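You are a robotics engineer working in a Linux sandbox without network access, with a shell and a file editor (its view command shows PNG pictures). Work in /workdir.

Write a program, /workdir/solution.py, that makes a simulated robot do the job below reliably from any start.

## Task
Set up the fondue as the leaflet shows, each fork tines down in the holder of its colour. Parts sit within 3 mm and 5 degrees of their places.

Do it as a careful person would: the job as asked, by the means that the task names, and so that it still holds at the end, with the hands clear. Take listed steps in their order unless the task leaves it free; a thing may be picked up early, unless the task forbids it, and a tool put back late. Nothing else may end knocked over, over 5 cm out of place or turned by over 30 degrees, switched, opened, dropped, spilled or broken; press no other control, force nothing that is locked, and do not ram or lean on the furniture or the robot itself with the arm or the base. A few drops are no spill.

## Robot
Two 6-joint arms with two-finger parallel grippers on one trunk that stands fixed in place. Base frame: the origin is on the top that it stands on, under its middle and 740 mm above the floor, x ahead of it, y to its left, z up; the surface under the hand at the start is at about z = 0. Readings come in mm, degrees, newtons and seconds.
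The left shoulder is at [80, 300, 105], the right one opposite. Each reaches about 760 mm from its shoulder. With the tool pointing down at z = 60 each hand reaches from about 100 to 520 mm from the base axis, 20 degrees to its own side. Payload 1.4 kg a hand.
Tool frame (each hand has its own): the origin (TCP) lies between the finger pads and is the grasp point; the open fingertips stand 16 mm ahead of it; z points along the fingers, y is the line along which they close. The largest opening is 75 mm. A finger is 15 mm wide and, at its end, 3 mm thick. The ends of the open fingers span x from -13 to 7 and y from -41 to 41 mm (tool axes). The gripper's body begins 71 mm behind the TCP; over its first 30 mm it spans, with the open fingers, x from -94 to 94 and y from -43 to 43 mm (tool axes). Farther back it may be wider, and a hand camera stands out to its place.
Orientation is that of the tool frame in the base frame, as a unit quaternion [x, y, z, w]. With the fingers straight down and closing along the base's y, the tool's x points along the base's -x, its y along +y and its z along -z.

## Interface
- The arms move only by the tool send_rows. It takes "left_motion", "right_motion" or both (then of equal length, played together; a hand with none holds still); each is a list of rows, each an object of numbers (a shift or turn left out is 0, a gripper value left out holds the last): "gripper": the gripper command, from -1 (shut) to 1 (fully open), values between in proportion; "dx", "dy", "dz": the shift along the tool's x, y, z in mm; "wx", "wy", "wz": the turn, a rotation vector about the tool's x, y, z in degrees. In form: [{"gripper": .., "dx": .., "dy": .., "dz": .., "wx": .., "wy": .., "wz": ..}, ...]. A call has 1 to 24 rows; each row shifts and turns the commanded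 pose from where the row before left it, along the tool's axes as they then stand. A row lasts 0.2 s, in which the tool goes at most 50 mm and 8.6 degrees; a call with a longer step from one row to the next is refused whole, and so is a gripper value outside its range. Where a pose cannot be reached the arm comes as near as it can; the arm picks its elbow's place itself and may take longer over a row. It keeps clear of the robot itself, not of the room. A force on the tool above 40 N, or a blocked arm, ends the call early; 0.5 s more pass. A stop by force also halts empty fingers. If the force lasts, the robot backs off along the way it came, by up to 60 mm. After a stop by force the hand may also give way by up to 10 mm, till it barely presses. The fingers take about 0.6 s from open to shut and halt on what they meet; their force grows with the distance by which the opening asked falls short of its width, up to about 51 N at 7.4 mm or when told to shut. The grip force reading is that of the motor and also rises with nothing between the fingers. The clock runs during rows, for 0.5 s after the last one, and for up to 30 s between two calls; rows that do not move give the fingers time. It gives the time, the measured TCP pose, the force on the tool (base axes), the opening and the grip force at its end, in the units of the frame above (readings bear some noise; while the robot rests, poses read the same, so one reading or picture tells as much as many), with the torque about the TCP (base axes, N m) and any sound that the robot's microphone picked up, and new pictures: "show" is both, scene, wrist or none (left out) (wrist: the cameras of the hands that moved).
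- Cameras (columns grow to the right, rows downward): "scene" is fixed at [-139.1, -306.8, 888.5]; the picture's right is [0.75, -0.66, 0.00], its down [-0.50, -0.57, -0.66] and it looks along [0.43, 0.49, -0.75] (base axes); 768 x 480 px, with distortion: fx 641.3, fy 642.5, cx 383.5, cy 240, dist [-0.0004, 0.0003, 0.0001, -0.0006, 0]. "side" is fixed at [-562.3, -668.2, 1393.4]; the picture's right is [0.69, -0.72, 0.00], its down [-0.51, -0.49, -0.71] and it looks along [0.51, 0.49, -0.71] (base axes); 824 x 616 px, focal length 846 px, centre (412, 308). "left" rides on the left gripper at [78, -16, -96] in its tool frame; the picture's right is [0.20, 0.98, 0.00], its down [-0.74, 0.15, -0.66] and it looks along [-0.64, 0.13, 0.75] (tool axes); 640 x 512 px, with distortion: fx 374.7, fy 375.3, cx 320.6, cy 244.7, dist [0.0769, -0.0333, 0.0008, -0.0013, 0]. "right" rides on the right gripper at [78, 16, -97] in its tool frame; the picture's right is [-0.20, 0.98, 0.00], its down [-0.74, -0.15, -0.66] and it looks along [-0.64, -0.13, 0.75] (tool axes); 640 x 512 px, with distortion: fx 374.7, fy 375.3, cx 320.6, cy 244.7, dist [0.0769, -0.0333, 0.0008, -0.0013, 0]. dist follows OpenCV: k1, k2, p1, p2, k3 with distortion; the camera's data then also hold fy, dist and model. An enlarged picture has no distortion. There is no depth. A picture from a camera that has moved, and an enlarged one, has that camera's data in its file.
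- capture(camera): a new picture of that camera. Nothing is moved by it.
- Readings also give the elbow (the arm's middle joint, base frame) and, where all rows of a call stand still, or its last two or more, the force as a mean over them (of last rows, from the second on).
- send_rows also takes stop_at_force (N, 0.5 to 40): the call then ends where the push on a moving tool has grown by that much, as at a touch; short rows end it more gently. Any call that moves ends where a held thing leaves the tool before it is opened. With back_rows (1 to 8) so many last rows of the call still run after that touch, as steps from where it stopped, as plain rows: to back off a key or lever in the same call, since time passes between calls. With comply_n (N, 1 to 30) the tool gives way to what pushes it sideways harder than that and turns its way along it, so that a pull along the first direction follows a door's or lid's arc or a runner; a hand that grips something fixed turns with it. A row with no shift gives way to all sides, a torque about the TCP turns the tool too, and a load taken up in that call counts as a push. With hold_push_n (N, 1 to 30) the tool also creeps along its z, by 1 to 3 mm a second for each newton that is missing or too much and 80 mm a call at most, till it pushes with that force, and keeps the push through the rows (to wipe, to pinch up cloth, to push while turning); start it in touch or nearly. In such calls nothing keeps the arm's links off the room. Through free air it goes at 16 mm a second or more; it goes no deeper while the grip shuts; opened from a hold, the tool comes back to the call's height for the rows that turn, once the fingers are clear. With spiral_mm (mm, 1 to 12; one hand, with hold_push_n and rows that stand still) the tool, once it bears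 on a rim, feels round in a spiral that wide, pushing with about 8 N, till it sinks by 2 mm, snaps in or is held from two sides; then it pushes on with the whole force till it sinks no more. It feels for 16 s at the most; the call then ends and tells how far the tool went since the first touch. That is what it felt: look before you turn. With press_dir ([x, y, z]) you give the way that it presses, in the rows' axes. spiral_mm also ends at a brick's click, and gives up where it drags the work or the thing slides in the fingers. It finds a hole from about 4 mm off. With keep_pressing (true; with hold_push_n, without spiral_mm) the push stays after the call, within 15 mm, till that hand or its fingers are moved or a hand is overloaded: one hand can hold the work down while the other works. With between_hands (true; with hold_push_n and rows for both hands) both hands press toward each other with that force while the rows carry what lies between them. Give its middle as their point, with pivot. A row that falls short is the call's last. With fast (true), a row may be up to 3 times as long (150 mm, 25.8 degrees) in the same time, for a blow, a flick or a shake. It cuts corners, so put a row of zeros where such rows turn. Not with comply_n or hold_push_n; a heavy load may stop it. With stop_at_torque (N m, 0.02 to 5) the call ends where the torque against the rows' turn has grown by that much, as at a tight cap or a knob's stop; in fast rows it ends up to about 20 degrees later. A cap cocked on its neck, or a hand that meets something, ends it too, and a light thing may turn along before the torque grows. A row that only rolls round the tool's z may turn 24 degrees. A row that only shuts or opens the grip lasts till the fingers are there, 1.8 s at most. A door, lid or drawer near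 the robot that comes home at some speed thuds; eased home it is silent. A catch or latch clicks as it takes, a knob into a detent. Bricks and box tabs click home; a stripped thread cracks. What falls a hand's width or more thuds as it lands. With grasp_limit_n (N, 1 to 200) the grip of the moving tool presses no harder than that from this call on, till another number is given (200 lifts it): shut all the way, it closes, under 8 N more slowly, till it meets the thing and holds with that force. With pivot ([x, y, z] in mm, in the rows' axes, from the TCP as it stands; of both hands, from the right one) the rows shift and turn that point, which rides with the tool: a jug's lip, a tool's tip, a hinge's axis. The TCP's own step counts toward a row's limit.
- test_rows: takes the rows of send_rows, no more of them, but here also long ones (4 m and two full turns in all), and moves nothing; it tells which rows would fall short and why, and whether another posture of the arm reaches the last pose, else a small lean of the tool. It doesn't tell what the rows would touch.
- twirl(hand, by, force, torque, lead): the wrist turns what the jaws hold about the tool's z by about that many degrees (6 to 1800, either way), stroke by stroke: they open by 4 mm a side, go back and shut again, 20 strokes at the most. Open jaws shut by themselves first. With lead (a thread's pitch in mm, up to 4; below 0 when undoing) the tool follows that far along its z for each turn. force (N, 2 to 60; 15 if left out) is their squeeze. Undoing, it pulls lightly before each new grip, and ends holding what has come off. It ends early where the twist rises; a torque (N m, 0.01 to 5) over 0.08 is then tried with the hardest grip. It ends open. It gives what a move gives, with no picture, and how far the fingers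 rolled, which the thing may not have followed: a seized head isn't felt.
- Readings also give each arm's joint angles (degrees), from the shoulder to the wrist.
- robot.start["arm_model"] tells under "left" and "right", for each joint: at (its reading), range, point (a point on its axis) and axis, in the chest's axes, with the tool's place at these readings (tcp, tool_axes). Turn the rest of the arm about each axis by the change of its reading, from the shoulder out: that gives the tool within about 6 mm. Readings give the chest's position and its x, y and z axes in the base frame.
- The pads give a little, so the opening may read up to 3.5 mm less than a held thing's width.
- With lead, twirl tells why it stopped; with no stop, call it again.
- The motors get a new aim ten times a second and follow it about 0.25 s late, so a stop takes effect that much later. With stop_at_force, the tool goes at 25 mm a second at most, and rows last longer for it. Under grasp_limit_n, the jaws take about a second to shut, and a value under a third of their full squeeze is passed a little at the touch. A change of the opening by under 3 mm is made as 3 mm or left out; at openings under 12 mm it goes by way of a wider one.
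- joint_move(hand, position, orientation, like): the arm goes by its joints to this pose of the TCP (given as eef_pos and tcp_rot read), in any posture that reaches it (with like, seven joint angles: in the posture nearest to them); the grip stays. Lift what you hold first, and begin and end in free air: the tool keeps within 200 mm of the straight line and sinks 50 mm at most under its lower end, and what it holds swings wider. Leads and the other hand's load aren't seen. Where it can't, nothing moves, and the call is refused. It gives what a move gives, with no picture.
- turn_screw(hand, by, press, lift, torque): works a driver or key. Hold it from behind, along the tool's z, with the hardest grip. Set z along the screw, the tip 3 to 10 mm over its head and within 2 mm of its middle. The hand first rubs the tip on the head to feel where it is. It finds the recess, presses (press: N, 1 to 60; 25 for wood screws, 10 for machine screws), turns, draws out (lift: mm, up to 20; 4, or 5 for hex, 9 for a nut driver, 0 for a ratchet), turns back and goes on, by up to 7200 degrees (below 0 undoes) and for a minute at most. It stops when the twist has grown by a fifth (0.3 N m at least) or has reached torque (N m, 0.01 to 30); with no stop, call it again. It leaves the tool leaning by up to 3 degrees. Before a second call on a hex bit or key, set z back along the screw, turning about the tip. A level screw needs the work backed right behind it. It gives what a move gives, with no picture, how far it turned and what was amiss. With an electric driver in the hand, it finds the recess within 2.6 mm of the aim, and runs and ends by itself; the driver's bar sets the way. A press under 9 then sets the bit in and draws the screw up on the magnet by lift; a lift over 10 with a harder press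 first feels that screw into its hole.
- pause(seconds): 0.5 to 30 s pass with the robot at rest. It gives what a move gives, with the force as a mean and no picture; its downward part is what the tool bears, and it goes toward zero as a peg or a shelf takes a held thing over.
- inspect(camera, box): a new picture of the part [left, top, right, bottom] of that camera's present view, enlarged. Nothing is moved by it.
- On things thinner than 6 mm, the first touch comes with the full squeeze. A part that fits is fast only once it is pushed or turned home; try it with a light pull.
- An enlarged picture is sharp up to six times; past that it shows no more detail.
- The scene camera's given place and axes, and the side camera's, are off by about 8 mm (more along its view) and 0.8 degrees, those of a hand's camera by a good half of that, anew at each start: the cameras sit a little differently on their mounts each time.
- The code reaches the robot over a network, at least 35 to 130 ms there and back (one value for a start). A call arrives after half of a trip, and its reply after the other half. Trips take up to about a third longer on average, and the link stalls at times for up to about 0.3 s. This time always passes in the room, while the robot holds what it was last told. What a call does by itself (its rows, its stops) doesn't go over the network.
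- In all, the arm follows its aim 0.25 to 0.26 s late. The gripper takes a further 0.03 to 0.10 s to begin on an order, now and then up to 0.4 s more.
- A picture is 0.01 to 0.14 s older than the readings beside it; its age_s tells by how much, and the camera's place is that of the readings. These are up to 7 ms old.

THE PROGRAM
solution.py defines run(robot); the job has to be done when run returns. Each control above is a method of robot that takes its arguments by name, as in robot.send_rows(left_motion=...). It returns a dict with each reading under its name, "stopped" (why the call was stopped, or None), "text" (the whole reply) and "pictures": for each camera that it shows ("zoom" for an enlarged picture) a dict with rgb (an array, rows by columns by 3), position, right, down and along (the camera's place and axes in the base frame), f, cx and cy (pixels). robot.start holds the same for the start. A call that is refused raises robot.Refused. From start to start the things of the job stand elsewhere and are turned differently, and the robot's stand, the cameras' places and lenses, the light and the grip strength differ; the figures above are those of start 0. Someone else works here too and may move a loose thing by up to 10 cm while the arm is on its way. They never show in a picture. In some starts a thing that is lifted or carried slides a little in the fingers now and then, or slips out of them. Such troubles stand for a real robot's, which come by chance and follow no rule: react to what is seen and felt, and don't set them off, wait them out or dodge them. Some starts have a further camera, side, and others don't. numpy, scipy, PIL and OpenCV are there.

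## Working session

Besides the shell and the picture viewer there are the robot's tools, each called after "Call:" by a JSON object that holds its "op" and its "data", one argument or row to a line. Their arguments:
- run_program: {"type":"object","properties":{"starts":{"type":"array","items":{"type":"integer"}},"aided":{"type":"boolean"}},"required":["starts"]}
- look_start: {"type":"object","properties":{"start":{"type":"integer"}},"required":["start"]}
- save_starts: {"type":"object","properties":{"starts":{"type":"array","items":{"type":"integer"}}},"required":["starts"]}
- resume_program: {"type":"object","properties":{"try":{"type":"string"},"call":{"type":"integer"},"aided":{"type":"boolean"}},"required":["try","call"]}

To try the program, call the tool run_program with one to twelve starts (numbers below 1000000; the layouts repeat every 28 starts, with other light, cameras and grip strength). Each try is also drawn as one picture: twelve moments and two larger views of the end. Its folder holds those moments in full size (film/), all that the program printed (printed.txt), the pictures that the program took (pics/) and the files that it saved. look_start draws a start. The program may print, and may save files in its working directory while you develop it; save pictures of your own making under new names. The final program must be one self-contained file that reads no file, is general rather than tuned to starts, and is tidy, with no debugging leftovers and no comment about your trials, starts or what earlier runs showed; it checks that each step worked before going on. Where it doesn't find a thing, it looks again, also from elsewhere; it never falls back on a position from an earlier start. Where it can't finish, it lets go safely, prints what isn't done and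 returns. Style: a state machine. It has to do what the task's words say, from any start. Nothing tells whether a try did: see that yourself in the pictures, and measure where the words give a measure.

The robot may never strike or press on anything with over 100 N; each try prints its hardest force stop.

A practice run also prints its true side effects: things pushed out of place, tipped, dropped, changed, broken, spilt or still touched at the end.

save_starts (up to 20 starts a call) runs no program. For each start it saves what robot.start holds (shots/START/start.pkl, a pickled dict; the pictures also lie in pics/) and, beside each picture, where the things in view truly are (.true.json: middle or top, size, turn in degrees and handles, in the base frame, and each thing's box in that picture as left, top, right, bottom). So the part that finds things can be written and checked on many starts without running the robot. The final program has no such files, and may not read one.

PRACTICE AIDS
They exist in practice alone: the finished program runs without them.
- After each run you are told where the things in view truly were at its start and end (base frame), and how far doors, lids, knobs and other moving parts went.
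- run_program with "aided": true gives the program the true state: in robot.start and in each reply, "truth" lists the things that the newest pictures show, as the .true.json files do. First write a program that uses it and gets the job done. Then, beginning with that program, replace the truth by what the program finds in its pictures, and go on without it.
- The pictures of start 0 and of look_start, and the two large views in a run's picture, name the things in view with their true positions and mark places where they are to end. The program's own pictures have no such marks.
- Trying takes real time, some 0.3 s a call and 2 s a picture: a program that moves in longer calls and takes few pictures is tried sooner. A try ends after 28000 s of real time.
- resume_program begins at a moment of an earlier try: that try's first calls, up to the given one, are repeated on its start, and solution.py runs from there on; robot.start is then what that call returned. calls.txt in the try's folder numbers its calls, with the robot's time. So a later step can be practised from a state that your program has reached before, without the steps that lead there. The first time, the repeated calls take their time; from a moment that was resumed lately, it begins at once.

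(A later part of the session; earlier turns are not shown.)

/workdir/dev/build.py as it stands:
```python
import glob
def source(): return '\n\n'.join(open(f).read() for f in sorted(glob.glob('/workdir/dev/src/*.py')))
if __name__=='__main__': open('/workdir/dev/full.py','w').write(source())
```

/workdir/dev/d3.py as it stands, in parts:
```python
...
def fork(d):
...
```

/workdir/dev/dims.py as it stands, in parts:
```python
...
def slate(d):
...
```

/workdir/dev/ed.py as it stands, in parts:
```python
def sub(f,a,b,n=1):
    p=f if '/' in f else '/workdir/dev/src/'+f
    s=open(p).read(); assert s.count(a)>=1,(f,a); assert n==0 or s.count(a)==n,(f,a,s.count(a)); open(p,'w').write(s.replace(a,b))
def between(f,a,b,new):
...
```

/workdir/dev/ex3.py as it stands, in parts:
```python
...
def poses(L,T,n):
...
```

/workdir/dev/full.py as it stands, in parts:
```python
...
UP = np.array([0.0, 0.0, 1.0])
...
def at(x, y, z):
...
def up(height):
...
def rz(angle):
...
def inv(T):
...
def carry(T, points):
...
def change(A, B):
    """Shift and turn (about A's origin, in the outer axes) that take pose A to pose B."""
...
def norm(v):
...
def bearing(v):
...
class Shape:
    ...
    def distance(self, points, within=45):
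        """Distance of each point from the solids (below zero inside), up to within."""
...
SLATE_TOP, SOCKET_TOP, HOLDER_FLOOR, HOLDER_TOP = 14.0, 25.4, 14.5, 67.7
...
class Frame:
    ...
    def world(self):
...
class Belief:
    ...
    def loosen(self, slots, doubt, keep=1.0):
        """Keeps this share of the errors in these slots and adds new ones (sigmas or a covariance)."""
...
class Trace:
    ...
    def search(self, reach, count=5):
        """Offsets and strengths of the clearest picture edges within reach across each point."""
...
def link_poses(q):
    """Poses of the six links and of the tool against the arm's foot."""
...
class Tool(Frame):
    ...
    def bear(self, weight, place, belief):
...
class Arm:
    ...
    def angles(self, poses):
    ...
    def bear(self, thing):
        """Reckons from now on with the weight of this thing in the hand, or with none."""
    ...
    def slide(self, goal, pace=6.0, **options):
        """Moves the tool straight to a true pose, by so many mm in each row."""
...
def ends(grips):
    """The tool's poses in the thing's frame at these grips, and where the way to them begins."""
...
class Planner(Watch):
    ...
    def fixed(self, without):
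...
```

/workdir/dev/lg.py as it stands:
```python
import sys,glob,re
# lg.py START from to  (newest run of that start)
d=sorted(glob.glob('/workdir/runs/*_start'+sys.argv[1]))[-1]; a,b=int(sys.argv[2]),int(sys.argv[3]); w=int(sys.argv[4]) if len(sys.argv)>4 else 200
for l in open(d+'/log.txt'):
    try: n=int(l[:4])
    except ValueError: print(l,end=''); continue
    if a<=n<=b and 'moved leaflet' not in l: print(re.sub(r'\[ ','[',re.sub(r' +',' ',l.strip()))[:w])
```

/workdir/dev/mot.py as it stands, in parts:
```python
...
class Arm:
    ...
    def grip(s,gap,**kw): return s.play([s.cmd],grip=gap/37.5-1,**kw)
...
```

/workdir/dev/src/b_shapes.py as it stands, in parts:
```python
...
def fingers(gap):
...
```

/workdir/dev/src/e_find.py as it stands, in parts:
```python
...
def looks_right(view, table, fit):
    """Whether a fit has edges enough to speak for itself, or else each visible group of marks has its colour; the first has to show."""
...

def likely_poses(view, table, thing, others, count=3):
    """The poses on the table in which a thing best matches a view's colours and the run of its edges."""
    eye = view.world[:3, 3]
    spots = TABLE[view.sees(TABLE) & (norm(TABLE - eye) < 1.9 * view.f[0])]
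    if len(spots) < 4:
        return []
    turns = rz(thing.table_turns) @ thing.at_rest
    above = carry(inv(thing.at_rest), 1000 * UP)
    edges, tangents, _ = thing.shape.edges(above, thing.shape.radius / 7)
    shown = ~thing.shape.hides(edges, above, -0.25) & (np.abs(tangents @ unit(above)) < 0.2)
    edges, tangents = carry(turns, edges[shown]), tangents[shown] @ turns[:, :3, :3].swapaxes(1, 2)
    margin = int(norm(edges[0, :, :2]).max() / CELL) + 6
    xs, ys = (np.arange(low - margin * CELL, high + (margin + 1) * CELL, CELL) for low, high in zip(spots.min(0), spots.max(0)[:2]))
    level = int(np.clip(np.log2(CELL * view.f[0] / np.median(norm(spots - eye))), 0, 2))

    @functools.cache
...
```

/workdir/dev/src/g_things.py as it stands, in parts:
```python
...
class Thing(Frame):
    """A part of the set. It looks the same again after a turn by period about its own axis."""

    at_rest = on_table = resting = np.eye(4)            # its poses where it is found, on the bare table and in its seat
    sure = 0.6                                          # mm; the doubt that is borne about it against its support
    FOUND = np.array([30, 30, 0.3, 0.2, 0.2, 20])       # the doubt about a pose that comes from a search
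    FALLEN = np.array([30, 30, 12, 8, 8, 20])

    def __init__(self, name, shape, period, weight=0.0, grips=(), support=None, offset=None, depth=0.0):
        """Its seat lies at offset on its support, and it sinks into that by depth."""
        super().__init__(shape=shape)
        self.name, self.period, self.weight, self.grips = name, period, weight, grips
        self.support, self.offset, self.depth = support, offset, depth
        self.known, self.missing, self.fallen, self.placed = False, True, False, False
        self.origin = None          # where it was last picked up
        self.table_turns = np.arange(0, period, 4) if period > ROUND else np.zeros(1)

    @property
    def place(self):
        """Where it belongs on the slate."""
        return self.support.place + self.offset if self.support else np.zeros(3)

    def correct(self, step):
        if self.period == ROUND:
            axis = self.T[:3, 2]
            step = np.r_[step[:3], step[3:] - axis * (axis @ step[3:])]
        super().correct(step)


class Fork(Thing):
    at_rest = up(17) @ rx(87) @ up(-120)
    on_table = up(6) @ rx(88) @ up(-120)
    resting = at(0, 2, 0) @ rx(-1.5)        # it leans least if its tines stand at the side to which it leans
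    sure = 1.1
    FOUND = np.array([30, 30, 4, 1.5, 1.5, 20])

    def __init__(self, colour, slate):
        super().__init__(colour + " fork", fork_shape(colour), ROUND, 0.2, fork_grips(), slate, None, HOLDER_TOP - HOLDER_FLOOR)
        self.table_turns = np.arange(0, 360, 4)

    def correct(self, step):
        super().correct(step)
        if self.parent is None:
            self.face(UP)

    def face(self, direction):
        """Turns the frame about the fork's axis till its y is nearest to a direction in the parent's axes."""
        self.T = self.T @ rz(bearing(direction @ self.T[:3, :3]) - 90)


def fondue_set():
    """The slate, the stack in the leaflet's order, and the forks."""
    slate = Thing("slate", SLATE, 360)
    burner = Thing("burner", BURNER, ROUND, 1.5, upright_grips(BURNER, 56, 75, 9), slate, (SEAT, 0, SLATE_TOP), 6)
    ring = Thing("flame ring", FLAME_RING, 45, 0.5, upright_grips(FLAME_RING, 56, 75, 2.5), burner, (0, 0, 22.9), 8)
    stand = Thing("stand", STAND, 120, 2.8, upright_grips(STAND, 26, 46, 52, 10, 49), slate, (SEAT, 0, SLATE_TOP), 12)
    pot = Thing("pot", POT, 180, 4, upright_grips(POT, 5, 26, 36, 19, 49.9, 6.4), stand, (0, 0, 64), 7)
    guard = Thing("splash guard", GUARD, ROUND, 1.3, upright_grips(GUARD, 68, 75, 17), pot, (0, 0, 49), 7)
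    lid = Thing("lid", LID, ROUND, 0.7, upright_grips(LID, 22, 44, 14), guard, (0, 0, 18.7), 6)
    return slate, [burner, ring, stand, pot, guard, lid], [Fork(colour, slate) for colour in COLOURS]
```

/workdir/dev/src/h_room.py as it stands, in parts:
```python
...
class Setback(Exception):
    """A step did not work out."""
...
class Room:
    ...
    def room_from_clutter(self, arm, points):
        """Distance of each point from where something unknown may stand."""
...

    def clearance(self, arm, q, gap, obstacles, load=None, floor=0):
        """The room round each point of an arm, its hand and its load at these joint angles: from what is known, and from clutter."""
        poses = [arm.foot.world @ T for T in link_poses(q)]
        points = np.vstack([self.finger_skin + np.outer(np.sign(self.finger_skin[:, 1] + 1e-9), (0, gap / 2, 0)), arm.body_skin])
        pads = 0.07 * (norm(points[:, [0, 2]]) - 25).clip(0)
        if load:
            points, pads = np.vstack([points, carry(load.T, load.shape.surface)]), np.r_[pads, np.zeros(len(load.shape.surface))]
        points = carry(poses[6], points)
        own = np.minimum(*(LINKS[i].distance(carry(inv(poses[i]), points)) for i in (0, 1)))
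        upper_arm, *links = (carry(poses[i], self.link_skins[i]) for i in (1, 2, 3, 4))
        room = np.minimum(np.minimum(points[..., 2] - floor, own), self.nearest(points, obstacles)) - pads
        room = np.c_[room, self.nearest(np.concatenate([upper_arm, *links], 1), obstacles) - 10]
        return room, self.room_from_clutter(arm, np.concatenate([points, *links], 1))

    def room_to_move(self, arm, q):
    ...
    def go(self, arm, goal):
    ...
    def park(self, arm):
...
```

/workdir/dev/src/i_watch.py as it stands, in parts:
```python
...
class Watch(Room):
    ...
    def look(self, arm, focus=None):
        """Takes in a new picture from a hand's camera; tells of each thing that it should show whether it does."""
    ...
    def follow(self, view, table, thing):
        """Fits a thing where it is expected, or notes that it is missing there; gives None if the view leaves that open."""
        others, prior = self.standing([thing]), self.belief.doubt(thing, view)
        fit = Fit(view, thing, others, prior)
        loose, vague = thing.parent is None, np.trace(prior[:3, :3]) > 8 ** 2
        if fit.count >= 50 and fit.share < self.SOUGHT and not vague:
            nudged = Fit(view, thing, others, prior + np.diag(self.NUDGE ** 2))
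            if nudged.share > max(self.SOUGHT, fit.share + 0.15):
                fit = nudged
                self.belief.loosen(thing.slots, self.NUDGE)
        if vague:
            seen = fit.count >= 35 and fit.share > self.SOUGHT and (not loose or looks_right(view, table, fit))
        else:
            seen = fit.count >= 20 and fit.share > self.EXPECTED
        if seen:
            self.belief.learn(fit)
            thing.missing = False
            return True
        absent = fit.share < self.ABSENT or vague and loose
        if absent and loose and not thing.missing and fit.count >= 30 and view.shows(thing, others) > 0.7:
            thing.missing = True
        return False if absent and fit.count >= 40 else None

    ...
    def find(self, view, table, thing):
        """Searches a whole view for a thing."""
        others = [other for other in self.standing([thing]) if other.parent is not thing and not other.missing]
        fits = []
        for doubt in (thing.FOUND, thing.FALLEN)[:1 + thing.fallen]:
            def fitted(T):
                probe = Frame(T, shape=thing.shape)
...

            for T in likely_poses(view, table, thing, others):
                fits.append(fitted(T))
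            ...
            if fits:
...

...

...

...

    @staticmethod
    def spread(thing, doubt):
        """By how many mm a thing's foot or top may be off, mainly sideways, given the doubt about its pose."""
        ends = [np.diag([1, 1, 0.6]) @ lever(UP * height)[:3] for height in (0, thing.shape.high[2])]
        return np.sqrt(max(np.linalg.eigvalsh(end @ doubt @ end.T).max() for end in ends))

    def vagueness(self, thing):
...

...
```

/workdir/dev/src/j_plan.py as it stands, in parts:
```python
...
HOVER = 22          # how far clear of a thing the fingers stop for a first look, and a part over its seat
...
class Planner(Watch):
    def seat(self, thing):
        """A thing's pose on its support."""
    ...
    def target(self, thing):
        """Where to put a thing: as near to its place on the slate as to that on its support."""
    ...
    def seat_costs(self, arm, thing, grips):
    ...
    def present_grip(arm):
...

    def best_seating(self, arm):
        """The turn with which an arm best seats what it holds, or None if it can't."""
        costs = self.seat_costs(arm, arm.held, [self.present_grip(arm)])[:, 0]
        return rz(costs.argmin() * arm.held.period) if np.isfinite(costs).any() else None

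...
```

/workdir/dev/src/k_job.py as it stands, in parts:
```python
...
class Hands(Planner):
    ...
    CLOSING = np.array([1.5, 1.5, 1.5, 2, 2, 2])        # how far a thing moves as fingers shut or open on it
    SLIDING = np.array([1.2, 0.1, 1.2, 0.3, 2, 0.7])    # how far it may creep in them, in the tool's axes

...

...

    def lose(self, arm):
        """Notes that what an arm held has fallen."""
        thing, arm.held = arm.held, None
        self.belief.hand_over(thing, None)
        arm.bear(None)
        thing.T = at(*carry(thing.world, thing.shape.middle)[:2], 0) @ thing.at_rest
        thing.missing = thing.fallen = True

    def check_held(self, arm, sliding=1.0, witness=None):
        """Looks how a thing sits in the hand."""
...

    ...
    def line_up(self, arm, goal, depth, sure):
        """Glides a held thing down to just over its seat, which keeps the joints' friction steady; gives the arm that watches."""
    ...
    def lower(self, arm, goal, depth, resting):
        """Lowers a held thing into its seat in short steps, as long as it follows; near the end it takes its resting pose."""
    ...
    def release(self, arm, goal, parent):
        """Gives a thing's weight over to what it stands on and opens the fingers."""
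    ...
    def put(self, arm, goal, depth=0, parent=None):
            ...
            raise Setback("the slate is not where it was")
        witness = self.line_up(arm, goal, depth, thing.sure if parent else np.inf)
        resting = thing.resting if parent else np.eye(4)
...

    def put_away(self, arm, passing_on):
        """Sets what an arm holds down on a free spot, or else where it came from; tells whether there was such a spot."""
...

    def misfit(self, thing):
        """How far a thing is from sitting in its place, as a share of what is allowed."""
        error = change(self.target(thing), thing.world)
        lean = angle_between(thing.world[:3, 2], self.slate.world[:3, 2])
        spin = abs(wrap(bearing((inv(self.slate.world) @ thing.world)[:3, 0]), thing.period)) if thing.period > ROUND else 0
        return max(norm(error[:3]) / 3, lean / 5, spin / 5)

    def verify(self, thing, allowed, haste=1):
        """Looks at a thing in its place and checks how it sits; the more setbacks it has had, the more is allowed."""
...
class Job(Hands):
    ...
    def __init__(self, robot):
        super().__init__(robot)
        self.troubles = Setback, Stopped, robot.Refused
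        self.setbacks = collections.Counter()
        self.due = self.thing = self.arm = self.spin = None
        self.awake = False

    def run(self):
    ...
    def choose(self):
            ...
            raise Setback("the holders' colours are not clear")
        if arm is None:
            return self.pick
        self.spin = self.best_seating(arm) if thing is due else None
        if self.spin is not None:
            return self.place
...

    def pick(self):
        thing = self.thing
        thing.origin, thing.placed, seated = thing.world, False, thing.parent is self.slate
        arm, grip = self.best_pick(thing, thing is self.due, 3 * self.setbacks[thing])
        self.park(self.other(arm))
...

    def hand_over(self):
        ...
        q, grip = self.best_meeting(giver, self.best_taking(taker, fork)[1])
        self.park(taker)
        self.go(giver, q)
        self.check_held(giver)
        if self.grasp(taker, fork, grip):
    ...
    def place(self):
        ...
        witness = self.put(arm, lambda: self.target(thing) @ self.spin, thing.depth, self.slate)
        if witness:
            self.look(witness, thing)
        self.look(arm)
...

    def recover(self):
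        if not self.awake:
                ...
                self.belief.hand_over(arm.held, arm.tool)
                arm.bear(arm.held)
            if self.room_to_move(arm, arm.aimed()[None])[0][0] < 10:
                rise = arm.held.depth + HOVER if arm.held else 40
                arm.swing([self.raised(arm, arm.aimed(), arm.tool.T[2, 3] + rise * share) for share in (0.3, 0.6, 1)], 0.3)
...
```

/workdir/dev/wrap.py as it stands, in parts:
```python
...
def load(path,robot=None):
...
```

```bash
cd /workdir/dev; cat > /tmp/e3.py <<'E'
import sys; sys.path.insert(0,'/workdir/dev')
from ed import *
# --- thin forks against the hand
f='h_room.py'
sub(f,"""        pads = 0.07 * (norm(points[:, [0, 2]]) - 25).clip(0)
""","""        pads = self.padding(points)
""")
sub(f,"""        return room, self.room_from_clutter(arm, np.concatenate([points, *links], 1))
""","""        for fork in obstacles:
            if fork in self.forks and fork.parent is self.slate:
                spine = carry(inv(poses[6]) @ fork.world, Fork.SPINE)
                distances = [shape.distance(spine) for shape in (fingers(round(gap)), *arm.body)]
                room = np.c_[room, (np.min(distances, 0) - self.padding(spine)).min(1) - Fork.BERTH]
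        return room, self.room_from_clutter(arm, np.concatenate([points, *links], 1))
""")
sub(f,"""    def clearance(self, arm, q, gap""","""    @staticmethod
    def padding(points):
        \"\"\"The extra room that points in a tool's frame need, as its turn is never quite right.\"\"\"
        return 0.07 * (norm(points[..., [0, 2]]) - 25).clip(0, 130)

    def clearance(self, arm, q, gap""")
f='g_things.py'
sub(f,"""    sure = 0.6                                          # mm; the doubt that is borne about it against its support
""","""    sure = 0.6                                          # mm; the doubt that is borne about it against its support
    near = 4.0                                          # mm; how near to its place it has to stand before the fingers open
    allowed = 0.8                                       # the share of the tolerances that it may use up when just seated
""")
sub(f,"""    sure = 1.1
""","""    sure, allowed = 1.1, 0.94
    SPINE, BERTH = np.outer(np.arange(55, 160, 11), UP), 9      # the axis above a holder, and the mm that hands keep from it
""")
sub(f,"""    return slate, [burner,""","""    pot.near, pot.allowed, lid.near = 1.1, 0.6, 1.5         # these two have play in their seats
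    return slate, [burner,""")
# --- fallen things
f='e_find.py'
sub(f,"def likely_poses(view, table, thing, others, count=3):","def likely_poses(view, table, thing, lying, others, count=3):")
sub(f,'"""The poses on the table in which a thing best matches','"""The shifts and turns of a lying pose with which a thing best matches')
sub(f,"turns = rz(thing.table_turns) @ thing.at_rest","turns = rz(thing.table_turns) @ lying")
sub(f,"above = carry(inv(thing.at_rest), 1000 * UP)","above = carry(inv(lying), 1000 * UP)")
f='i_watch.py'
sub(f,"""        for doubt in (thing.FOUND, thing.FALLEN)[:1 + thing.fallen]:
""","""        falls = [(up(level) @ thing.on_table, thing.FALLEN) for level in (0, SLATE_TOP + 3) if thing.fallen]
        for lying, doubt in [(thing.at_rest, thing.FOUND), *falls]:
""")
sub(f,"likely_poses(view, table, thing, others)","likely_poses(view, table, thing, lying, others)")
sub(f,"(not loose or looks_right(view, table, fit))","(isinstance(thing.parent, Tool) or looks_right(view, table, fit))")
f='j_plan.py'
sub(f,'''    def best_seating(self, arm):
        """The turn with which an arm best seats what it holds, or None if it can't."""
        costs = self.seat_costs(arm, arm.held, [self.present_grip(arm)])[:, 0]
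''','''    def best_seating(self, arm, whim):
        """The turn (give or take a whim) with which an arm best seats what it holds, or None if it can't."""
        costs = self.seat_costs(arm, arm.held, [self.present_grip(arm)])[:, 0]
        costs += self.random.uniform(0, whim, len(costs))
''')
f='k_job.py'
between(f,"    def lose(self, arm):","    def check_held",'''    def mislay(self, thing):
        """Notes that a thing has fallen to somewhere below where it was."""
        self.belief.hand_over(thing, None)
        thing.T = at(*carry(thing.world, thing.shape.middle)[:2], 0) @ thing.on_table
        thing.missing = thing.fallen = True

    def lose(self, arm):
        """Notes that what an arm held has fallen, perhaps onto its seat."""
        thing, arm.held = arm.held, None
        arm.bear(None)
        if thing.offset and norm(thing.world[:2, 3] - self.seat(thing)[:2, 3]) < 35:
            self.belief.hand_over(thing, self.slate)
            thing.T = at(*thing.T[:2, 3], thing.place[2]) @ rz(bearing(thing.T[:3, 0]))
            self.belief.loosen(thing.slots, self.TUMBLE)
        else:
            self.mislay(thing)

''')
sub(f,"""    SLIDING = np""","""    TUMBLE = np.array([9, 9, 6, 6, 6, 6])               # how far it may end from below where it fell onto its seat
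    SLIDING = np""")
between(f,"        witness = self.line_up(arm, goal, depth, thing.sure if parent","    def put_away",'''        resting, sure, near = (thing.resting, thing.sure, thing.near) if parent else (np.eye(4), np.inf, np.inf)
        allowance = np.zeros(3)

        def aim():
            return at(*allowance) @ goal()

        for attempt in itertools.count():
            witness = self.line_up(arm, aim, depth, sure)
            self.lower(arm, aim, depth, resting)
            self.check_held(arm, 0.5, witness)
            miss = change(thing.world @ up(depth), goal() @ resting @ up(depth))
            if miss[2] < -3.5 or parent and norm(miss[:2]) > 4:
                raise Setback(f"the {thing.name} is not in its seat")
            if norm(miss[:2]) < near + 0.25 * attempt:
                self.release(arm, goal(), parent)
                return witness
            allowance[:2] += 0.5 * miss[:2]
            arm.slide(up(depth + HOVER) @ aim() @ inv(thing.T))

''')
sub(f,"""        error = change(self.target(thing), thing.world)
""","""        off = norm(np.array([self.seat(thing)[:3, 3], carry(self.slate.world, thing.place)]) - thing.world[:3, 3]).max()
""")
sub(f,"max(norm(error[:3]) / 3,","max(off / 3,")
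sub(f,"""            self.belief.hand_over(thing, None)
            thing.missing = thing.fallen = True
            raise Setback(f"the {thing.name} is not to be""","""            self.mislay(thing)
            raise Setback(f"the {thing.name} is not to be""")
sub(f,"self.troubles = Setback, Stopped, robot.Refused","self.troubles = Setback, Stopped, robot.Refused, np.linalg.LinAlgError")
sub(f,"        self.awake = False\n","        self.awake = self.regrip = False\n")
sub(f,"""        if arm is None:
            return self.pick
        self.spin = self.best_seating(arm) if thing is due else None
""","""        if arm is None:
            return self.check if thing.parent is self.slate and self.vagueness(thing) > 3 else self.pick
        self.spin = self.best_seating(arm, 2 * self.setbacks[thing]) if thing is due and not self.regrip else None
""")
sub(f,"""        thing.origin, thing.placed, seated = thing.world, False, thing.parent is self.slate
""","""        thing.origin, thing.placed, self.regrip, seated = thing.world, False, False, thing.parent is self.slate
""")
sub(f,"""        self.park(taker)
        self.go(giver, q)
""","""        self.regrip = False
        self.park(taker)
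        self.go(giver, q)
""")
between(f,"        if witness:\n            self.look(witness, thing)","    def recover",'''        if thing.support.near < Thing.near or thing.near < Thing.near:
            pass
''')
between(f,"        if thing.support.near < Thing.near","    def recover",'''        if thing in self.stack[4:]:
            self.belief.loosen(self.stack[3].slots, self.CLOSING / 2)
        if witness:
            self.look(witness, thing)
        self.look(arm)
        return self.check

    def check(self):
        pot, thing = self.stack[3], self.thing
        if thing in self.stack[4:]:
            self.verify(pot, pot.allowed + 0.15, 1.3)
        self.verify(thing, thing.allowed, 1.3)
        return self.choose

    def review(self):
        outer = [*self.stack[2:], *self.forks]
        for thing in outer:
            self.belief.loosen(thing.slots, self.CLOSING)
        for self.thing in outer:
            self.verify(self.thing, min(self.thing.allowed + 0.25, 1), 2)
        return self.finish

''')
sub(f,"""                arm.bear(arm.held)
""","""                arm.bear(arm.held)
                self.regrip = arm.grip.kind != "take" and self.setbacks[arm.held] % 4 == 3
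""")
E
python /tmp/e3.py; python build.py; sed -n '/^class Job/,$p' src/k_job.py | sed -n 35,125p
```

```text
    def survey(self):
        self.look_for(self.things)
        return self.choose

    def choose(self):
        self.due = due = next((thing for thing in (*self.stack, *self.forks) if not thing.placed), None)
        if due is None:
            return self.review
        in_the_way = [thing for thing in self.stack[self.stack.index(due):] if thing.parent is self.slate] if due in self.stack else []
        self.arm = arm = next((arm for arm in self.arms if arm.held), None)
        self.thing = thing = arm.held if arm else [due, *in_the_way][-1]
        if not self.look_for([self.slate, thing]):
            raise Setback(f"the {thing.name if thing.missing else 'slate'} can't be found")
        if thing.offset is None:
            self.slate.missing = True
            raise Setback("the holders' colours are not clear")
        if arm is None:
            return self.check if thing.parent is self.slate and self.vagueness(thing) > 3 else self.pick
        self.spin = self.best_seating(arm, 2 * self.setbacks[thing]) if thing is due and not self.regrip else None
        if self.spin is not None:
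            return self.place
        if arm.grip.kind == "offer" and self.best_taking(self.other(arm), thing)[0] < np.inf:
            return self.hand_over
        return self.set_down

    def pick(self):
        thing = self.thing
        thing.origin, thing.placed, self.regrip, seated = thing.world, False, False, thing.parent is self.slate
        arm, grip = self.best_pick(thing, thing is self.due, 3 * self.setbacks[thing])
        self.park(self.other(arm))
        if self.grasp(arm, thing, grip):
            arm.bear(thing)
            arm.draw_off(UP * (HOVER + 15 + thing.depth * seated))
            self.check_held(arm)
        return self.choose

    def hand_over(self):
        giver, taker, fork = self.arm, self.other(self.arm), self.thing
        q, grip = self.best_meeting(giver, self.best_taking(taker, fork)[1])
        self.regrip = False
        self.park(taker)
        self.go(giver, q)
        self.check_held(giver)
        if self.grasp(taker, fork, grip):
            giver.bear(None)
            taker.bear(fork)
            self.withdraw(giver, fork, giver.grip, giver.grip.opening)
            self.check_held(taker, 1, giver)
            self.park(giver)
        return self.choose

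    def set_down(self):
        if not self.put_away(self.arm, True):
            raise Setback(f"no free spot for the {self.thing.name}")
        return self.choose

    def place(self):
        arm, thing = self.arm, self.thing
        self.park(self.other(arm))
        witness = self.put(arm, lambda: self.target(thing) @ self.spin, thing.depth, self.slate)
        if thing in self.stack[4:]:
            self.belief.loosen(self.stack[3].slots, self.CLOSING / 2)
        if witness:
            self.look(witness, thing)
        self.look(arm)
        return self.check

    def check(self):
        pot, thing = self.stack[3], self.thing
        if thing in self.stack[4:]:
            self.verify(pot, pot.allowed + 0.15, 1.3)
        self.verify(thing, thing.allowed, 1.3)
        return self.choose

    def review(self):
        outer = [*self.stack[2:], *self.forks]
        for thing in outer:
            self.belief.loosen(thing.slots, self.CLOSING)
        for self.thing in outer:
            self.verify(self.thing, min(self.thing.allowed + 0.25, 1), 2)
        return self.finish

    def recover(self):
        if not self.awake:
            return self.wake
        for arm in self.arms:
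            arm.rest(2)
            if arm.held and arm.gap < max(arm.grip.width - 10, 0.8):
                self.lose(arm)
            if arm.held:
                self.belief.hand_over(arm.held, arm.tool)
```

```bash
cd /workdir/dev; cat > q6.py <<'E'
from wrap import *
import glob,re
for d in sorted(glob.glob('/workdir/runs/015_start*')):
    log=open(d+'/log.txt').read().split('\n'); out=[]
    for p in sorted(glob.glob(d+'/snap/*_place.pkl')):
        n=int(p.split('/')[-1][:4]); i=next(i for i,l in enumerate(log) if l.startswith('%4d'%n) and 'PLACE' in l)
        if 'fork' not in log[i]: continue
        nxt=next(l for l in log[i+1:] if re.search('SETBACK|PICK|REVIEW',l))
        J=load(p); arm=J.arm; t=J.thing
        if not any(f.parent is J.slate for f in J.forks): continue
        g=J.present_grip(arm); T=J.seat(t)@J.spin@ends([g])[:,0]
        room=J.clearance(arm,arm.angles(T),24,J.fixed(t),floor=-1.5)[0]; k=sum(f.parent is J.slate for f in J.forks)
        c=J.seat_costs(arm,t,[g])[:,0]
        out.append('%s/%s %.0f c%.0f%s'%(t.name[0],arm.grip.kind[0],room[:,-k:].min(),c.min(),' FAIL' if 'SETBACK' in nxt else ''))
    print(d[-2:],' | '.join(out[:7]))
E
python q6.py
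```

```text
58 y/a 19 c6 | g/t 0 c4 | w/a 13 c3
62 y/a 13 c2 | g/t 7 c4 | w/a 12 c3
64 y/a 5 c3 | g/a 7 c3 | w/a 8 c4
65 y/a -1 c24 FAIL | y/a -1 c22 FAIL | y/a -2 c26 FAIL | y/a -1 c24 FAIL | y/a -1 c24 | g/t 7 c4 | w/a 7 c4 FAIL
68 y/a 7 c5 | g/a 6 c5 | w/a 6 c5
69 y/a -1 c24 FAIL | y/a -1 c22 FAIL | y/a -1 c24 FAIL | y/a -1 c20 FAIL | y/a -1 c20 FAIL | y/a -1 c20 FAIL | y/a -4 cinf FAIL
70 y/a 16 c5 | g/t 1 c5 | w/t -0 c16
71 y/a 9 c3 | g/a 2 c5 | w/a 1 c10 FAIL | w/a 0 c11
73 y/a -2 c30 FAIL | y/a -2 c31 FAIL | y/a -3 cinf FAIL | y/a -3 cinf FAIL | y/a -3 cinf FAIL | y/a -3 cinf FAIL | y/a -2 cinf FAIL
75 y/a -1 c20 | g/t 14 c3 | w/t 4 c12
76 y/a 6 c3 | g/a 5 c3 FAIL | g/a 5 c4 | w/a -4 c39
77 y/a -13 cinf FAIL | y/a -13 cinf FAIL | y/a -13 cinf FAIL | y/a -14 cinf FAIL | y/a -14 cinf FAIL | y/a -15 cinf FAIL | y/a -15 cinf FAIL
```

```bash
cd /workdir/dev; python lg.py 65 915 945 200; echo; python lg.py 76 757 783 200
```

```text
915 1200 look r gap 10.1 white 75/0.92 [0.5 -2.1 0.3 -0.7 -0.2 -0.9]; err [-10.3 10.4 -0.5] tilt 1.4/6; vg 6.41
915 1200 outlook l 0.90
920 1212 look l gap 9.2 z2.3 d356 e66 slate 229/0.76; !blue 37/0.00; white 122/0.85 [-3.9 -7.3 -0. -4.5 2.4 0.3]; err [-11.5 10.3 -1.8] tilt 5.8/6; serr [-12.5 9.4 0.4]; vg 0.74
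921 1213 app r z 83 err [-3.2 4.5 2.3 1.3 -0.1 0.9] trim [-2.2 1.9 1.5 0.7 -0. 0.4] F [-1.2 1.3 2.8]
922 1214 app r z 79 err [-3.4 0.5 -3.9 -0.3 0.6 0.5] trim [-4. 2.5 -1.2 0.5 0.3 0.7] F [-0.6 0.5 3.2]
923 1215 app r z 75 err [-1.5 0.7 -1.3 -0.3 0.1 0.3] trim [-5. 3.3 -2.1 0.3 0.3 0.8] F [-0.7 0.2 2.5]
925 1216 look l gap 9.2 z2.4 d369 e67 slate 244/0.71; !blue 49/0.06; white 122/0.89 [-0.2 -0.4 -0.2 -0.2 0.1 0.1]; err [-11.1 10.4 -2.3] tilt 0.2/0; serr [-12.5 9.4 0.4]; vg 1.05
926 1216 look r gap 10.1 white 77/0.92 [-0.1 0. -0.2 0.1 0.2 -1.4]; err [-10.6 10.2 -1.4] tilt 0.2/0; vg 0.59
927 1217 app r z 71 err [0.5 0.5 0.1 -0. -0.2 -0.2] trim [-4.9 3.7 -2.1 0.3 0.2 0.7] F [0.8 0.6 2.6]
928 1218 app r z 66 err [1.8 -1.3 -1. -0.1 -0. -0.5] trim [-4.2 3.2 -2.5 0.3 0.2 0.6] F [0.5 -0.5 3. ]
929 1219 app r z 61 err [1.1 -1.6 -0.8 -0.1 0. -0.4] trim [-3.7 2.6 -2.8 0.3 0.2 0.5] F [-2.6 -2.1 2.7]
930 1220 app r z 56 err [1. -1.9 -0.8 -0. 0. -0.4] trim [-3.4 1.9 -3.1 0.3 0.2 0.4] F [0.1 1.1 2.5]
931 1220 app r z 51 err [1.6 -1.5 -0.3 -0.1 0.1 -0.4] trim [-2.7 1.3 -3.2 0.3 0.2 0.3] F [0.2 0.9 3.5]
932 1221 app r z 42 err [0.9 -0.6 1.2 -0. -0. -0.3] trim [-2.4 1.1 -2.7 0.3 0.2 0.2] F [-1.2 0. 2.7]
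933 1222 app r z 33 err [-0.6 -0.6 -1.1 -0. 0.5 -0.1] trim [-2.4 0.9 -3.2 0.2 0.4 0.1] F [0.8 0.6 3.5]
934 1223 app r z 24 err [-0.4 -0.3 -1.1 -0. 0.2 0.1] trim [-2.4 0.8 -3.6 0.2 0.4 0.2] F [-0.8 1. 3.1]
935 1224 moved fork rest [421.0, 7.0, 6.0] -> [422.0, 9.0, 6.0] tilt 0 yaw -92.0
935 1224 app r z 15 err [-1.3 -1.2 -3.5 -0.5 0.5 0.1] trim [-2.7 0.6 -4.9 0.1 0.6 0.2] F [-0.8 -1. 5.2]
936 1225 app r z 15 err [-1.8 -1.2 -3.8 -0.6 0.6 0.2] trim [-3.1 0.4 -6.4 -0.1 0.7 0.3] F [-2.9 -1.9 5.2]
937 1226 app r z 15 err [-1.7 -1.3 -4.3 -0.8 0.8 0.2] trim [-3.6 0.2 -9.3 -0.5 1.1 0.4] F [-2.5 -0.2 5.5]
938 1227 app r z 15 err [-1.1 -1.2 -4.3 -0.9 0.7 -0.1] trim [-3.8 0.1 -10. -0.9 1.4 0.3] F [-5.7 -2.7 7.2]
939 1227 app r z 15 err [-1.4 -0.8 -4.6 -1. 0.8 -0. ] trim [-4. 0.5 -10. -1.4 1.8 0.3] F [2.6 2.4 4. ]
941 1228 look l gap 9.2 z2.4 d422 e70 slate 286/0.78; !blue 92/0.35; white 79/0.82 [0.3 0.8 -0.1 0.1 -0.2 0.2]; err [-10.1 9.5 -3.3] tilt 3.1/3; serr [-12.5 9.5 0.4]; vg 1.01
942 1228 look r gap 10.1 slate 41/0.95; white 65/0.89 [-0.1 0. -0.1 0.1 0.2 -0.8]; err [-10.5 9.7 -2.5] tilt 3.1/3; serr [-12.5 9.4 0.4]; vg 0.62
942 1228 SETBACK place Setback the white fork is not in its seat
942 1228 RECOVER white fork
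945 1234 SET_DOWN white fork

759 1042 look l gap 9.7 z2.3 d345 e70 slate 246/0.85; green 117/0.79 [1.1 3.9 -0.5 2.1 -0.8 -0.2]; err [-1.5 -9.8 8.2] tilt 2.5/2; serr [-0.3 -8.5 0.3]; vg 0.73
760 1043 app r z 83 err [-2. -0.3 -3.7 -0.4 0.3 0.4] trim [-1.1 0.1 -2.5 -0.2 0.1 0.2] F [-6.4 -5.3 -2.8]
761 1044 app r z 79 err [1.4 1.6 0.1 0.1 -0.5 0.3] trim [-0.6 1.1 -2.5 -0.1 -0.1 0.3] F [-2.8 -2. 0.4]
762 1045 app r z 75 err [0.7 1.2 0. 0.3 -0.7 0.2] trim [-0.7 1.7 -2.5 0. -0.4 0.4] F [0.6 -1.7 1.6]
764 1046 look l gap 9.7 z2.4 d365 e72 slate 273/0.86; green 111/0.92 [-0.2 -0.9 -0.7 -0.1 -0. -0. ]; err [-2.5 -9.6 7.4] tilt 0.7/1; serr [-0.3 -8.5 0.3]; vg 0.89
765 1046 look r gap 10.4 green 64/0.78 [0. -0. 0.1 0. 0. 0.2]; err [-1.9 -9.7 7.4] tilt 0.6/1; vg 0.56
766 1048 app r z 71 err [-0.2 0.7 -0.5 0.3 0.1 -0.1] trim [-0.7 1.9 -2.9 0.2 -0.4 0.4] F [-0.2 -1.1 2.5]
767 1048 app r z 66 err [0.3 -0.1 0.9 0.3 0.2 -0.2] trim [-0.5 1.8 -2.5 0.3 -0.3 0.4] F [1.2 -0.4 2.8]
768 1049 app r z 61 err [-0. -0.6 0.9 0.2 0.3 -0.2] trim [-0.3 1.4 -2.2 0.3 -0.2 0.3] F [-0.4 0.1 3.5]
769 1050 app r z 56 err [0.2 -0.6 0.9 -0. 0.4 -0.1] trim [-0. 1.2 -1.9 0.3 -0.1 0.3] F [0.5 0.3 2.4]
770 1051 app r z 51 err [-0.3 -0.5 -0.3 0. 0.4 -0.1] trim [0.1 0.9 -2. 0.3 0. 0.2] F [0. -0.6 3.7]
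771 1052 app r z 42 err [-0.8 0. 0.1 0. 0.4 -0. ] trim [-0. 1. -1.9 0.3 0.1 0.2] F [0.1 -0.2 3.9]
772 1053 app r z 33 err [-2.4 0.2 1.2 -0. 0.5 0. ] trim [-0.7 1. -1.5 0.3 0.3 0.2] F [2.6 2.8 1.8]
773 1054 app r z 24 err [-2.3 0.2 -2.6 -0.2 0.6 0.1] trim [-1.3 1.2 -2.5 0.3 0.4 0.3] F [-0.3 0.2 3.5]
774 1055 app r z 15 err [-2. -1.7 -4.9 -0.7 0.4 -0.1] trim [-1.9 0.9 -4.4 0.1 0.5 0.2] F [-1.5 -2.9 6.4]
775 1056 app r z 15 err [-1.1 -2.5 -5.1 -0.9 0.3 -0.2] trim [-2.2 0.4 -6.3 -0.2 0.6 0.2] F [-1. -4.5 6.8]
776 1056 app r z 15 err [-1. -2.7 -4.7 -1.1 0.3 -0.1] trim [-2.6 -0.5 -9.5 -0.7 0.7 0.1] F [-2.4 -5. 9.2]
777 1057 app r z 15 err [-1.1 -3. -4.2 -1.2 0.4 -0.2] trim [-3. -1.5 -10. -1.3 1. 0. ] F [-1.4 -4.6 9.3]
778 1058 app r z 15 err [-1.4 -3.1 -4.8 -1.1 0.6 -0.4] trim [-3.5 -2.7 -10. -1.8 1.2 -0.2] F [-4.1 -5.3 3. ]
780 1059 look l gap 9.7 z2.3 d418 e74 slate 287/0.87; green 68/0.97 [-0.2 -0.5 -0.3 -0.3 0. 0. ]; err [-3.3 -9.3 4.8] tilt 2.4/2; serr [-0.3 -8.5 0.3]; vg 1.03
781 1059 look r gap 10.3 slate 57/0.84; green 59/0.76 [0.1 -0.1 -0. -0. 0. 0.1]; err [-1.8 -9.5 6.4] tilt 2.5/2; serr [-0.3 -8.5 0.4]; vg 0.58
781 1059 SETBACK place Setback the green fork is not in its seat
781 1059 RECOVER green fork
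```

```bash
cd /workdir/dev; cat > q7.py <<'E'
from wrap import *
import glob,re
for d in sorted(glob.glob('/workdir/runs/015_start*')):
    log=open(d+'/log.txt').read().split('\n'); out=[]
    for p in sorted(glob.glob(d+'/snap/*_place.pkl')):
        n=int(p.split('/')[-1][:4]); i=next(i for i,l in enumerate(log) if l.startswith('%4d'%n) and 'PLACE' in l)
        if 'fork' not in log[i]: continue
        j=next(j for j in range(i+1,len(log)) if re.search('SETBACK|PICK|REVIEW',log[j])); nxt=log[j]
        J=load(p); arm=J.arm; t=J.thing
        if arm.grip.kind=='take' or J.setbacks[t]>1: continue
        g=J.present_grip(arm); T=J.seat(t)@J.spin@g.pose; q=arm.angles(T); poses=[arm.foot.world@P for P in link_poses(q)]
        B=carry(T,arm.body_skin); b=B[B[:,2].argmin()]; L=[carry(poses[k],J.link_skins[k])[:,2].min() for k in(2,3,4)]
        zs=[float(re.search(r'err \[\s*(\S+)\s+(\S+)\s+(\S+)',l).group(3)) for l in log[i:j] if 'app' in l and ' z 15 ' in l or ' z 14 ' in l]
        out.append('%s low %.0f(%s) links %.0f up %.0f zerr %s%s%s'%(t.name[0],b[2],'cam' if carry(inv(T),b)[0]>10 else 'palm',min(L),T[2,2]*57,zs[-1:] ,' REST' if any('fork rest' in l for l in log[i:j]) else '',' FAIL' if 'SETBACK' in nxt else ''))
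    print(d[-2:],' | '.join(out[:7]))
E
python q7.py
```

```text
58 y low 45(cam) links 157 up -15 zerr [0.6] | w low 46(cam) links 155 up -14 zerr [-1.8]
62 b low 45(cam) links 154 up -15 zerr [-0.1] | y low 48(cam) links 158 up -16 zerr [0.5] | w low 43(cam) links 152 up -15 zerr [-1.4]
64 b low 70(palm) links 106 up -30 zerr [-1.0] | y low 70(palm) links 106 up -29 zerr [-1.1] | g low 70(palm) links 107 up -29 zerr [0.6] | w low 70(palm) links 107 up -29 zerr [0.2]
65 b low 44(palm) links 72 up -16 zerr [-0.6] | y low 16(cam) links 116 up -1 zerr [] FAIL | y low 16(cam) links 116 up -1 zerr [] FAIL | w low 15(cam) links 114 up -1 zerr [-4.6] REST FAIL | w low 51(cam) links 160 up -17 zerr [-0.1]
68 b low 68(palm) links 105 up -29 zerr [-0.7] | y low 44(palm) links 70 up -15 zerr [0.2] | g low 71(palm) links 108 up -29 zerr [0.2] | w low 69(palm) links 107 up -29 zerr [-1.3]
69 b low 69(palm) links 106 up -29 zerr [-2.1] | y low 16(cam) links 115 up -1 zerr [] FAIL | y low 15(cam) links 114 up 0 zerr [] FAIL
70 b low 45(cam) links 154 up -15 zerr [-0.4] | y low 67(palm) links 107 up -29 zerr [-0.3]
71 b low 45(cam) links 153 up -15 zerr [0.6] | y low 45(cam) links 154 up -15 zerr [0.3] | g low 44(cam) links 154 up -15 zerr [0.3] | w low 15(cam) links 112 up -0 zerr [] FAIL | w low 15(cam) links 112 up -0 zerr [-2.0] REST
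73 b low 70(palm) links 108 up -29 zerr [-1.6] | y low 14(cam) links 114 up -0 zerr [] FAIL | y low 17(cam) links 118 up -2 zerr [] FAIL
75 b low 68(palm) links 104 up -30 zerr [0.6] | y low 46(cam) links 156 up -16 zerr [-1.2]
76 b low 70(palm) links 109 up -30 zerr [-0.7] | y low 44(cam) links 153 up -15 zerr [0.1] | g low 44(cam) links 154 up -15 zerr [-4.8] FAIL | g low 45(cam) links 155 up -15 zerr [-3.5] | w low 45(cam) links 154 up -15 zerr [-0.5]
77 b low 48(cam) links 156 up -16 zerr [-1.4] | y low 45(cam) links 155 up -15 zerr [] FAIL | y low 46(cam) links 155 up -15 zerr [] FAIL
```

```bash
cd /workdir/dev; python lg.py 69 596 606 150; echo; python lg.py 71 728 740 150; echo;  python lg.py 73 690 699 150
```

```text
596 816 app l z 83 err [2.6 -4.1 0.8 -0.7 -0.4 -0.1] trim [1.6 0.7 -4.5 1.2 0.3 0.3] F [-1.6 -0.2 2.9]
597 817 app l z 79 err [1. -2.1 1. -0.9 -0.5 -0.2] trim [1.8 0.1 -3.9 0.8 0. 0.2] F [-1.3 0.2 2.6]
598 818 app l z 75 err [1. -1.2 0.3 -0.5 -0.5 -0.1] trim [2.1 -0.3 -3.7 0.5 -0.2 0.1] F [-0.9 -0.5 2.7]
600 819 look r gap 9.6 z1.9 d270 e29 slate 230/0.89; yello 121/0.95 [-0.2 -0. -0.2 -0. 0.1 0. ]; err [-4.2 7. 0.1] tilt 0.4/0; serr [-6.3 7.6 0.3]; vg
601 819 look l gap 9.9 yello 53/0.92 [0. -0.1 0. -0. -0. -0. ]; err [-4.3 7.5 0.1] tilt 0.4/0; vg 0.43
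602 821 app l z 71 err [-0.7 1.1 1.3 0.5 0.1 -0.1] trim [1.7 0. -2.8 0.8 -0.2 0.1] F [-0.3 0. 3.3]
603 822 app l z 66 err [-2.1 2. -1.6 0.6 0.4 -0.2] trim [1. 0.5 -3.4 0.9 -0. -0. ] F [-0.7 1.3 5.1]
604 823 app l z 61 err [-2.6 2.9 -5.9 1.3 1.2 -0.3] trim [0.6 1. -5.7 1.3 0.3 -0.1] F [-0.5 2.4 6.1]
605 824 app l z 56 err [-4.8 3.4 -10.3 2.1 2.2 -0.9] trim [-0.2 1.4 -9.8 1.9 0.9 -0.4] F [-1.1 2.6 9.9]
605 824 SETBACK place Setback the yellow fork does not go down
605 824 RECOVER yellow fork

729 931 look l gap 9.0 z2.2 d329 e68 slate 239/0.87; white 122/0.91 [-1.1 -1.4 -0.3 -0.8 0.6 0.1]; err [7.3 4.8 0.8] tilt 0.9/1; serr [5.6 4.5 0.4]; v
730 932 app r z 83 err [5.3 -0.5 -0.4 0. -0.7 -0.3] trim [3. -0.4 -0.3 0. -0.3 -0.2] F [0.7 -0.1 3.2]
731 933 app r z 79 err [4. -1.4 3.6 0.2 -0.9 -0.4] trim [5. -1.5 2.1 0.1 -0.8 -0.3] F [-5.3 -4.4 0.7]
732 934 app r z 75 err [0. -0.2 -0.7 0.1 -0.4 -0.1] trim [4.7 -1.7 1.6 0.1 -1. -0.4] F [-5.5 -4.3 0.9]
734 935 look l gap 9.0 z2.3 d352 e69 slate 239/0.84; white 115/0.89 [-0.1 -0.2 -0.1 -0.1 0. 0. ]; err [7.3 5.1 1.2] tilt 0.4/0; serr [5.6 4.4 0.4]; vg
735 935 look r gap 9.9 white 76/0.93 [-0.1 0. -0.1 0.1 0.1 -0.4]; err [6.9 5.2 1.4] tilt 0.5/0; vg 0.48
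736 937 app r z 71 err [-1.1 0.1 -1.5 -0. -0.3 0. ] trim [3.7 -1.7 0.5 0.1 -1.1 -0.4] F [0.5 -0.2 4.4]
737 938 app r z 66 err [-1.9 -0.1 -1.5 -0. 0.1 0.1] trim [3. -1.7 -0.1 0.1 -1.1 -0.4] F [-0.7 -0.1 2.5]
738 938 app r z 61 err [-1.8 -1.2 -5.9 -0.7 0.9 0.1] trim [2.7 -1.8 -2.4 -0.1 -0.8 -0.3] F [-1.3 -2.1 5. ]
739 939 app r z 56 err [-3.8 -3.5 -10.5 -1.5 1.8 0. ] trim [2.1 -2.5 -6.5 -0.5 -0.3 -0.3] F [-1.3 -0.4 5.3]
739 939 SETBACK place Setback the white fork does not go down
739 939 RECOVER white fork

691 897 app l z 83 err [1.8 -1.2 3.3 -0.6 -0.4 0.2] trim [-0.4 -3.5 0.2 -0.7 -0.2 -0.4] F [-0.4 -0.2 3.1]
692 897 app l z 79 err [1.1 1.1 2.2 -0.2 -0.5 0.2] trim [-0.1 -2.6 1.6 -0.8 -0.5 -0.3] F [-0.5 -0.5 2.8]
693 898 app l z 75 err [-0.3 0.7 0.7 0.3 -0. 0.1] trim [-0.3 -2.3 2.1 -0.7 -0.5 -0.2] F [-1.5 -0.1 2. ]
695 899 look r gap 9.8 z1.7 d257 e46 slate 354/0.88; yello 114/0.95 [0. 0. -0.6 0. -0. -0. ]; err [14.4 -8.8 1.7] tilt 0.3/0; serr [17.6 -9.8 0.5]; vg
696 899 look l gap 10.0 yello 40/0.90 [0. 0. -0. 0. -0. 0.1]; err [14.3 -8.8 1.5] tilt 0.3/0; vg 0.71
697 901 app l z 71 err [-1. 0.7 -2.4 0.5 0.2 -0.1] trim [-0.9 -2.2 0.5 -0.4 -0.4 -0.3] F [0.8 -0.4 3.8]
698 902 app l z 66 err [-4.5 4.9 -8. 1.8 1.6 -0.1] trim [-1.8 -1.2 -2.7 0.1 0.1 -0.3] F [0.4 1.3 6.3]
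698 902 SETBACK place Setback the yellow fork does not go down
698 902 RECOVER yellow fork
```

```bash
cd /workdir/dev; cat > q8.py <<'E'
from wrap import *
import glob,re
for d in sorted(glob.glob('/workdir/runs/015_start*')):
    log=open(d+'/log.txt').read().split('\n'); out=[]
    for p in sorted(glob.glob(d+'/snap/*_place.pkl')):
        n=int(p.split('/')[-1][:4]); i=next(i for i,l in enumerate(log) if l.startswith('%4d'%n) and 'PLACE' in l)
        if 'fork' not in log[i]: continue
        j=next(j for j in range(i+1,len(log)) if re.search('SETBACK|PICK|REVIEW',log[j])); nxt=log[j]
        J=load(p); arm=J.arm; t=J.thing
        if arm.grip.kind=='take' or J.setbacks[t]>0: continue
        g=J.present_grip(arm); T=J.seat(t)@J.spin@g.pose
        for f in J.forks:
            if f.parent is J.slate and norm(J.seat(f)[:3,3]-J.seat(t)[:3,3])<80:
                top=carry(inv(T)@f.world,(0,0,150)); sp=carry(inv(T)@f.world,Fork.SPINE); dd=[s.distance(sp,65).min()-6 for s in (fingers(10),*arm.body)]
                if min(dd)<16: print(d[-2:],t.name[0],f.name[0],'top in tool',top.round(0),'d',np.round(dd),'FAIL' if 'SETBACK' in nxt else '')
E
python q8.py; cat ov.py; python ov.py 69 600 601
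```

```text
62 w g top in tool [-49. -26.  26.] d [16. 59. 59.] 
64 y b top in tool [ 50. -25.   9.] d [13. 59. 59.] 
64 g y top in tool [ 48. -29.   5.] d [16. 59. 59.] 
65 y b top in tool [-45.   0. -22.] d [-3. 20. 50.] FAIL
68 y b top in tool [ 52. -24.  22.] d [12. 59. 59.] 
68 g y top in tool [ 49. -25.   9.] d [13. 59. 59.] 
68 w g top in tool [ 50. -28.   7.] d [15. 59. 59.] 
69 y b top in tool [-46.   0. -23.] d [-3. 19. 49.] FAIL
71 g y top in tool [-38.  32. -15.] d [12. 26. 59.] 
71 w y top in tool [-45.  61. -31.] d [31. 15. 45.] FAIL
71 w g top in tool [-46.  30. -13.] d [11. 29. 59.] FAIL
73 y b top in tool [-48.   0. -24.] d [-3. 18. 49.] FAIL
75 y b top in tool [-32.   1. -31.] d [-3. 28. 53.] 
76 g y top in tool [-41.  32.  -7.] d [16. 34. 59.] FAIL
76 w g top in tool [-35.  30. -23.] d [ 6. 25. 59.] 
77 y b top in tool [-31. -15. -42.] d [-15.  17.  45.] FAIL
import sys,cv2,glob
from mont import mont
d=sys.argv[1]; d=d if '/' in d else sorted(glob.glob('/workdir/runs/*_start'+d))[-1]
ns=sys.argv[2:]; ims=[cv2.imread('%s/ov/%04d.jpg'%(d,int(n)))[...,::-1] for n in ns]
mont(ims,'a',2 if len(ns)<=4 else 3,1 if len(ns)<=4 else .8,ns)
```

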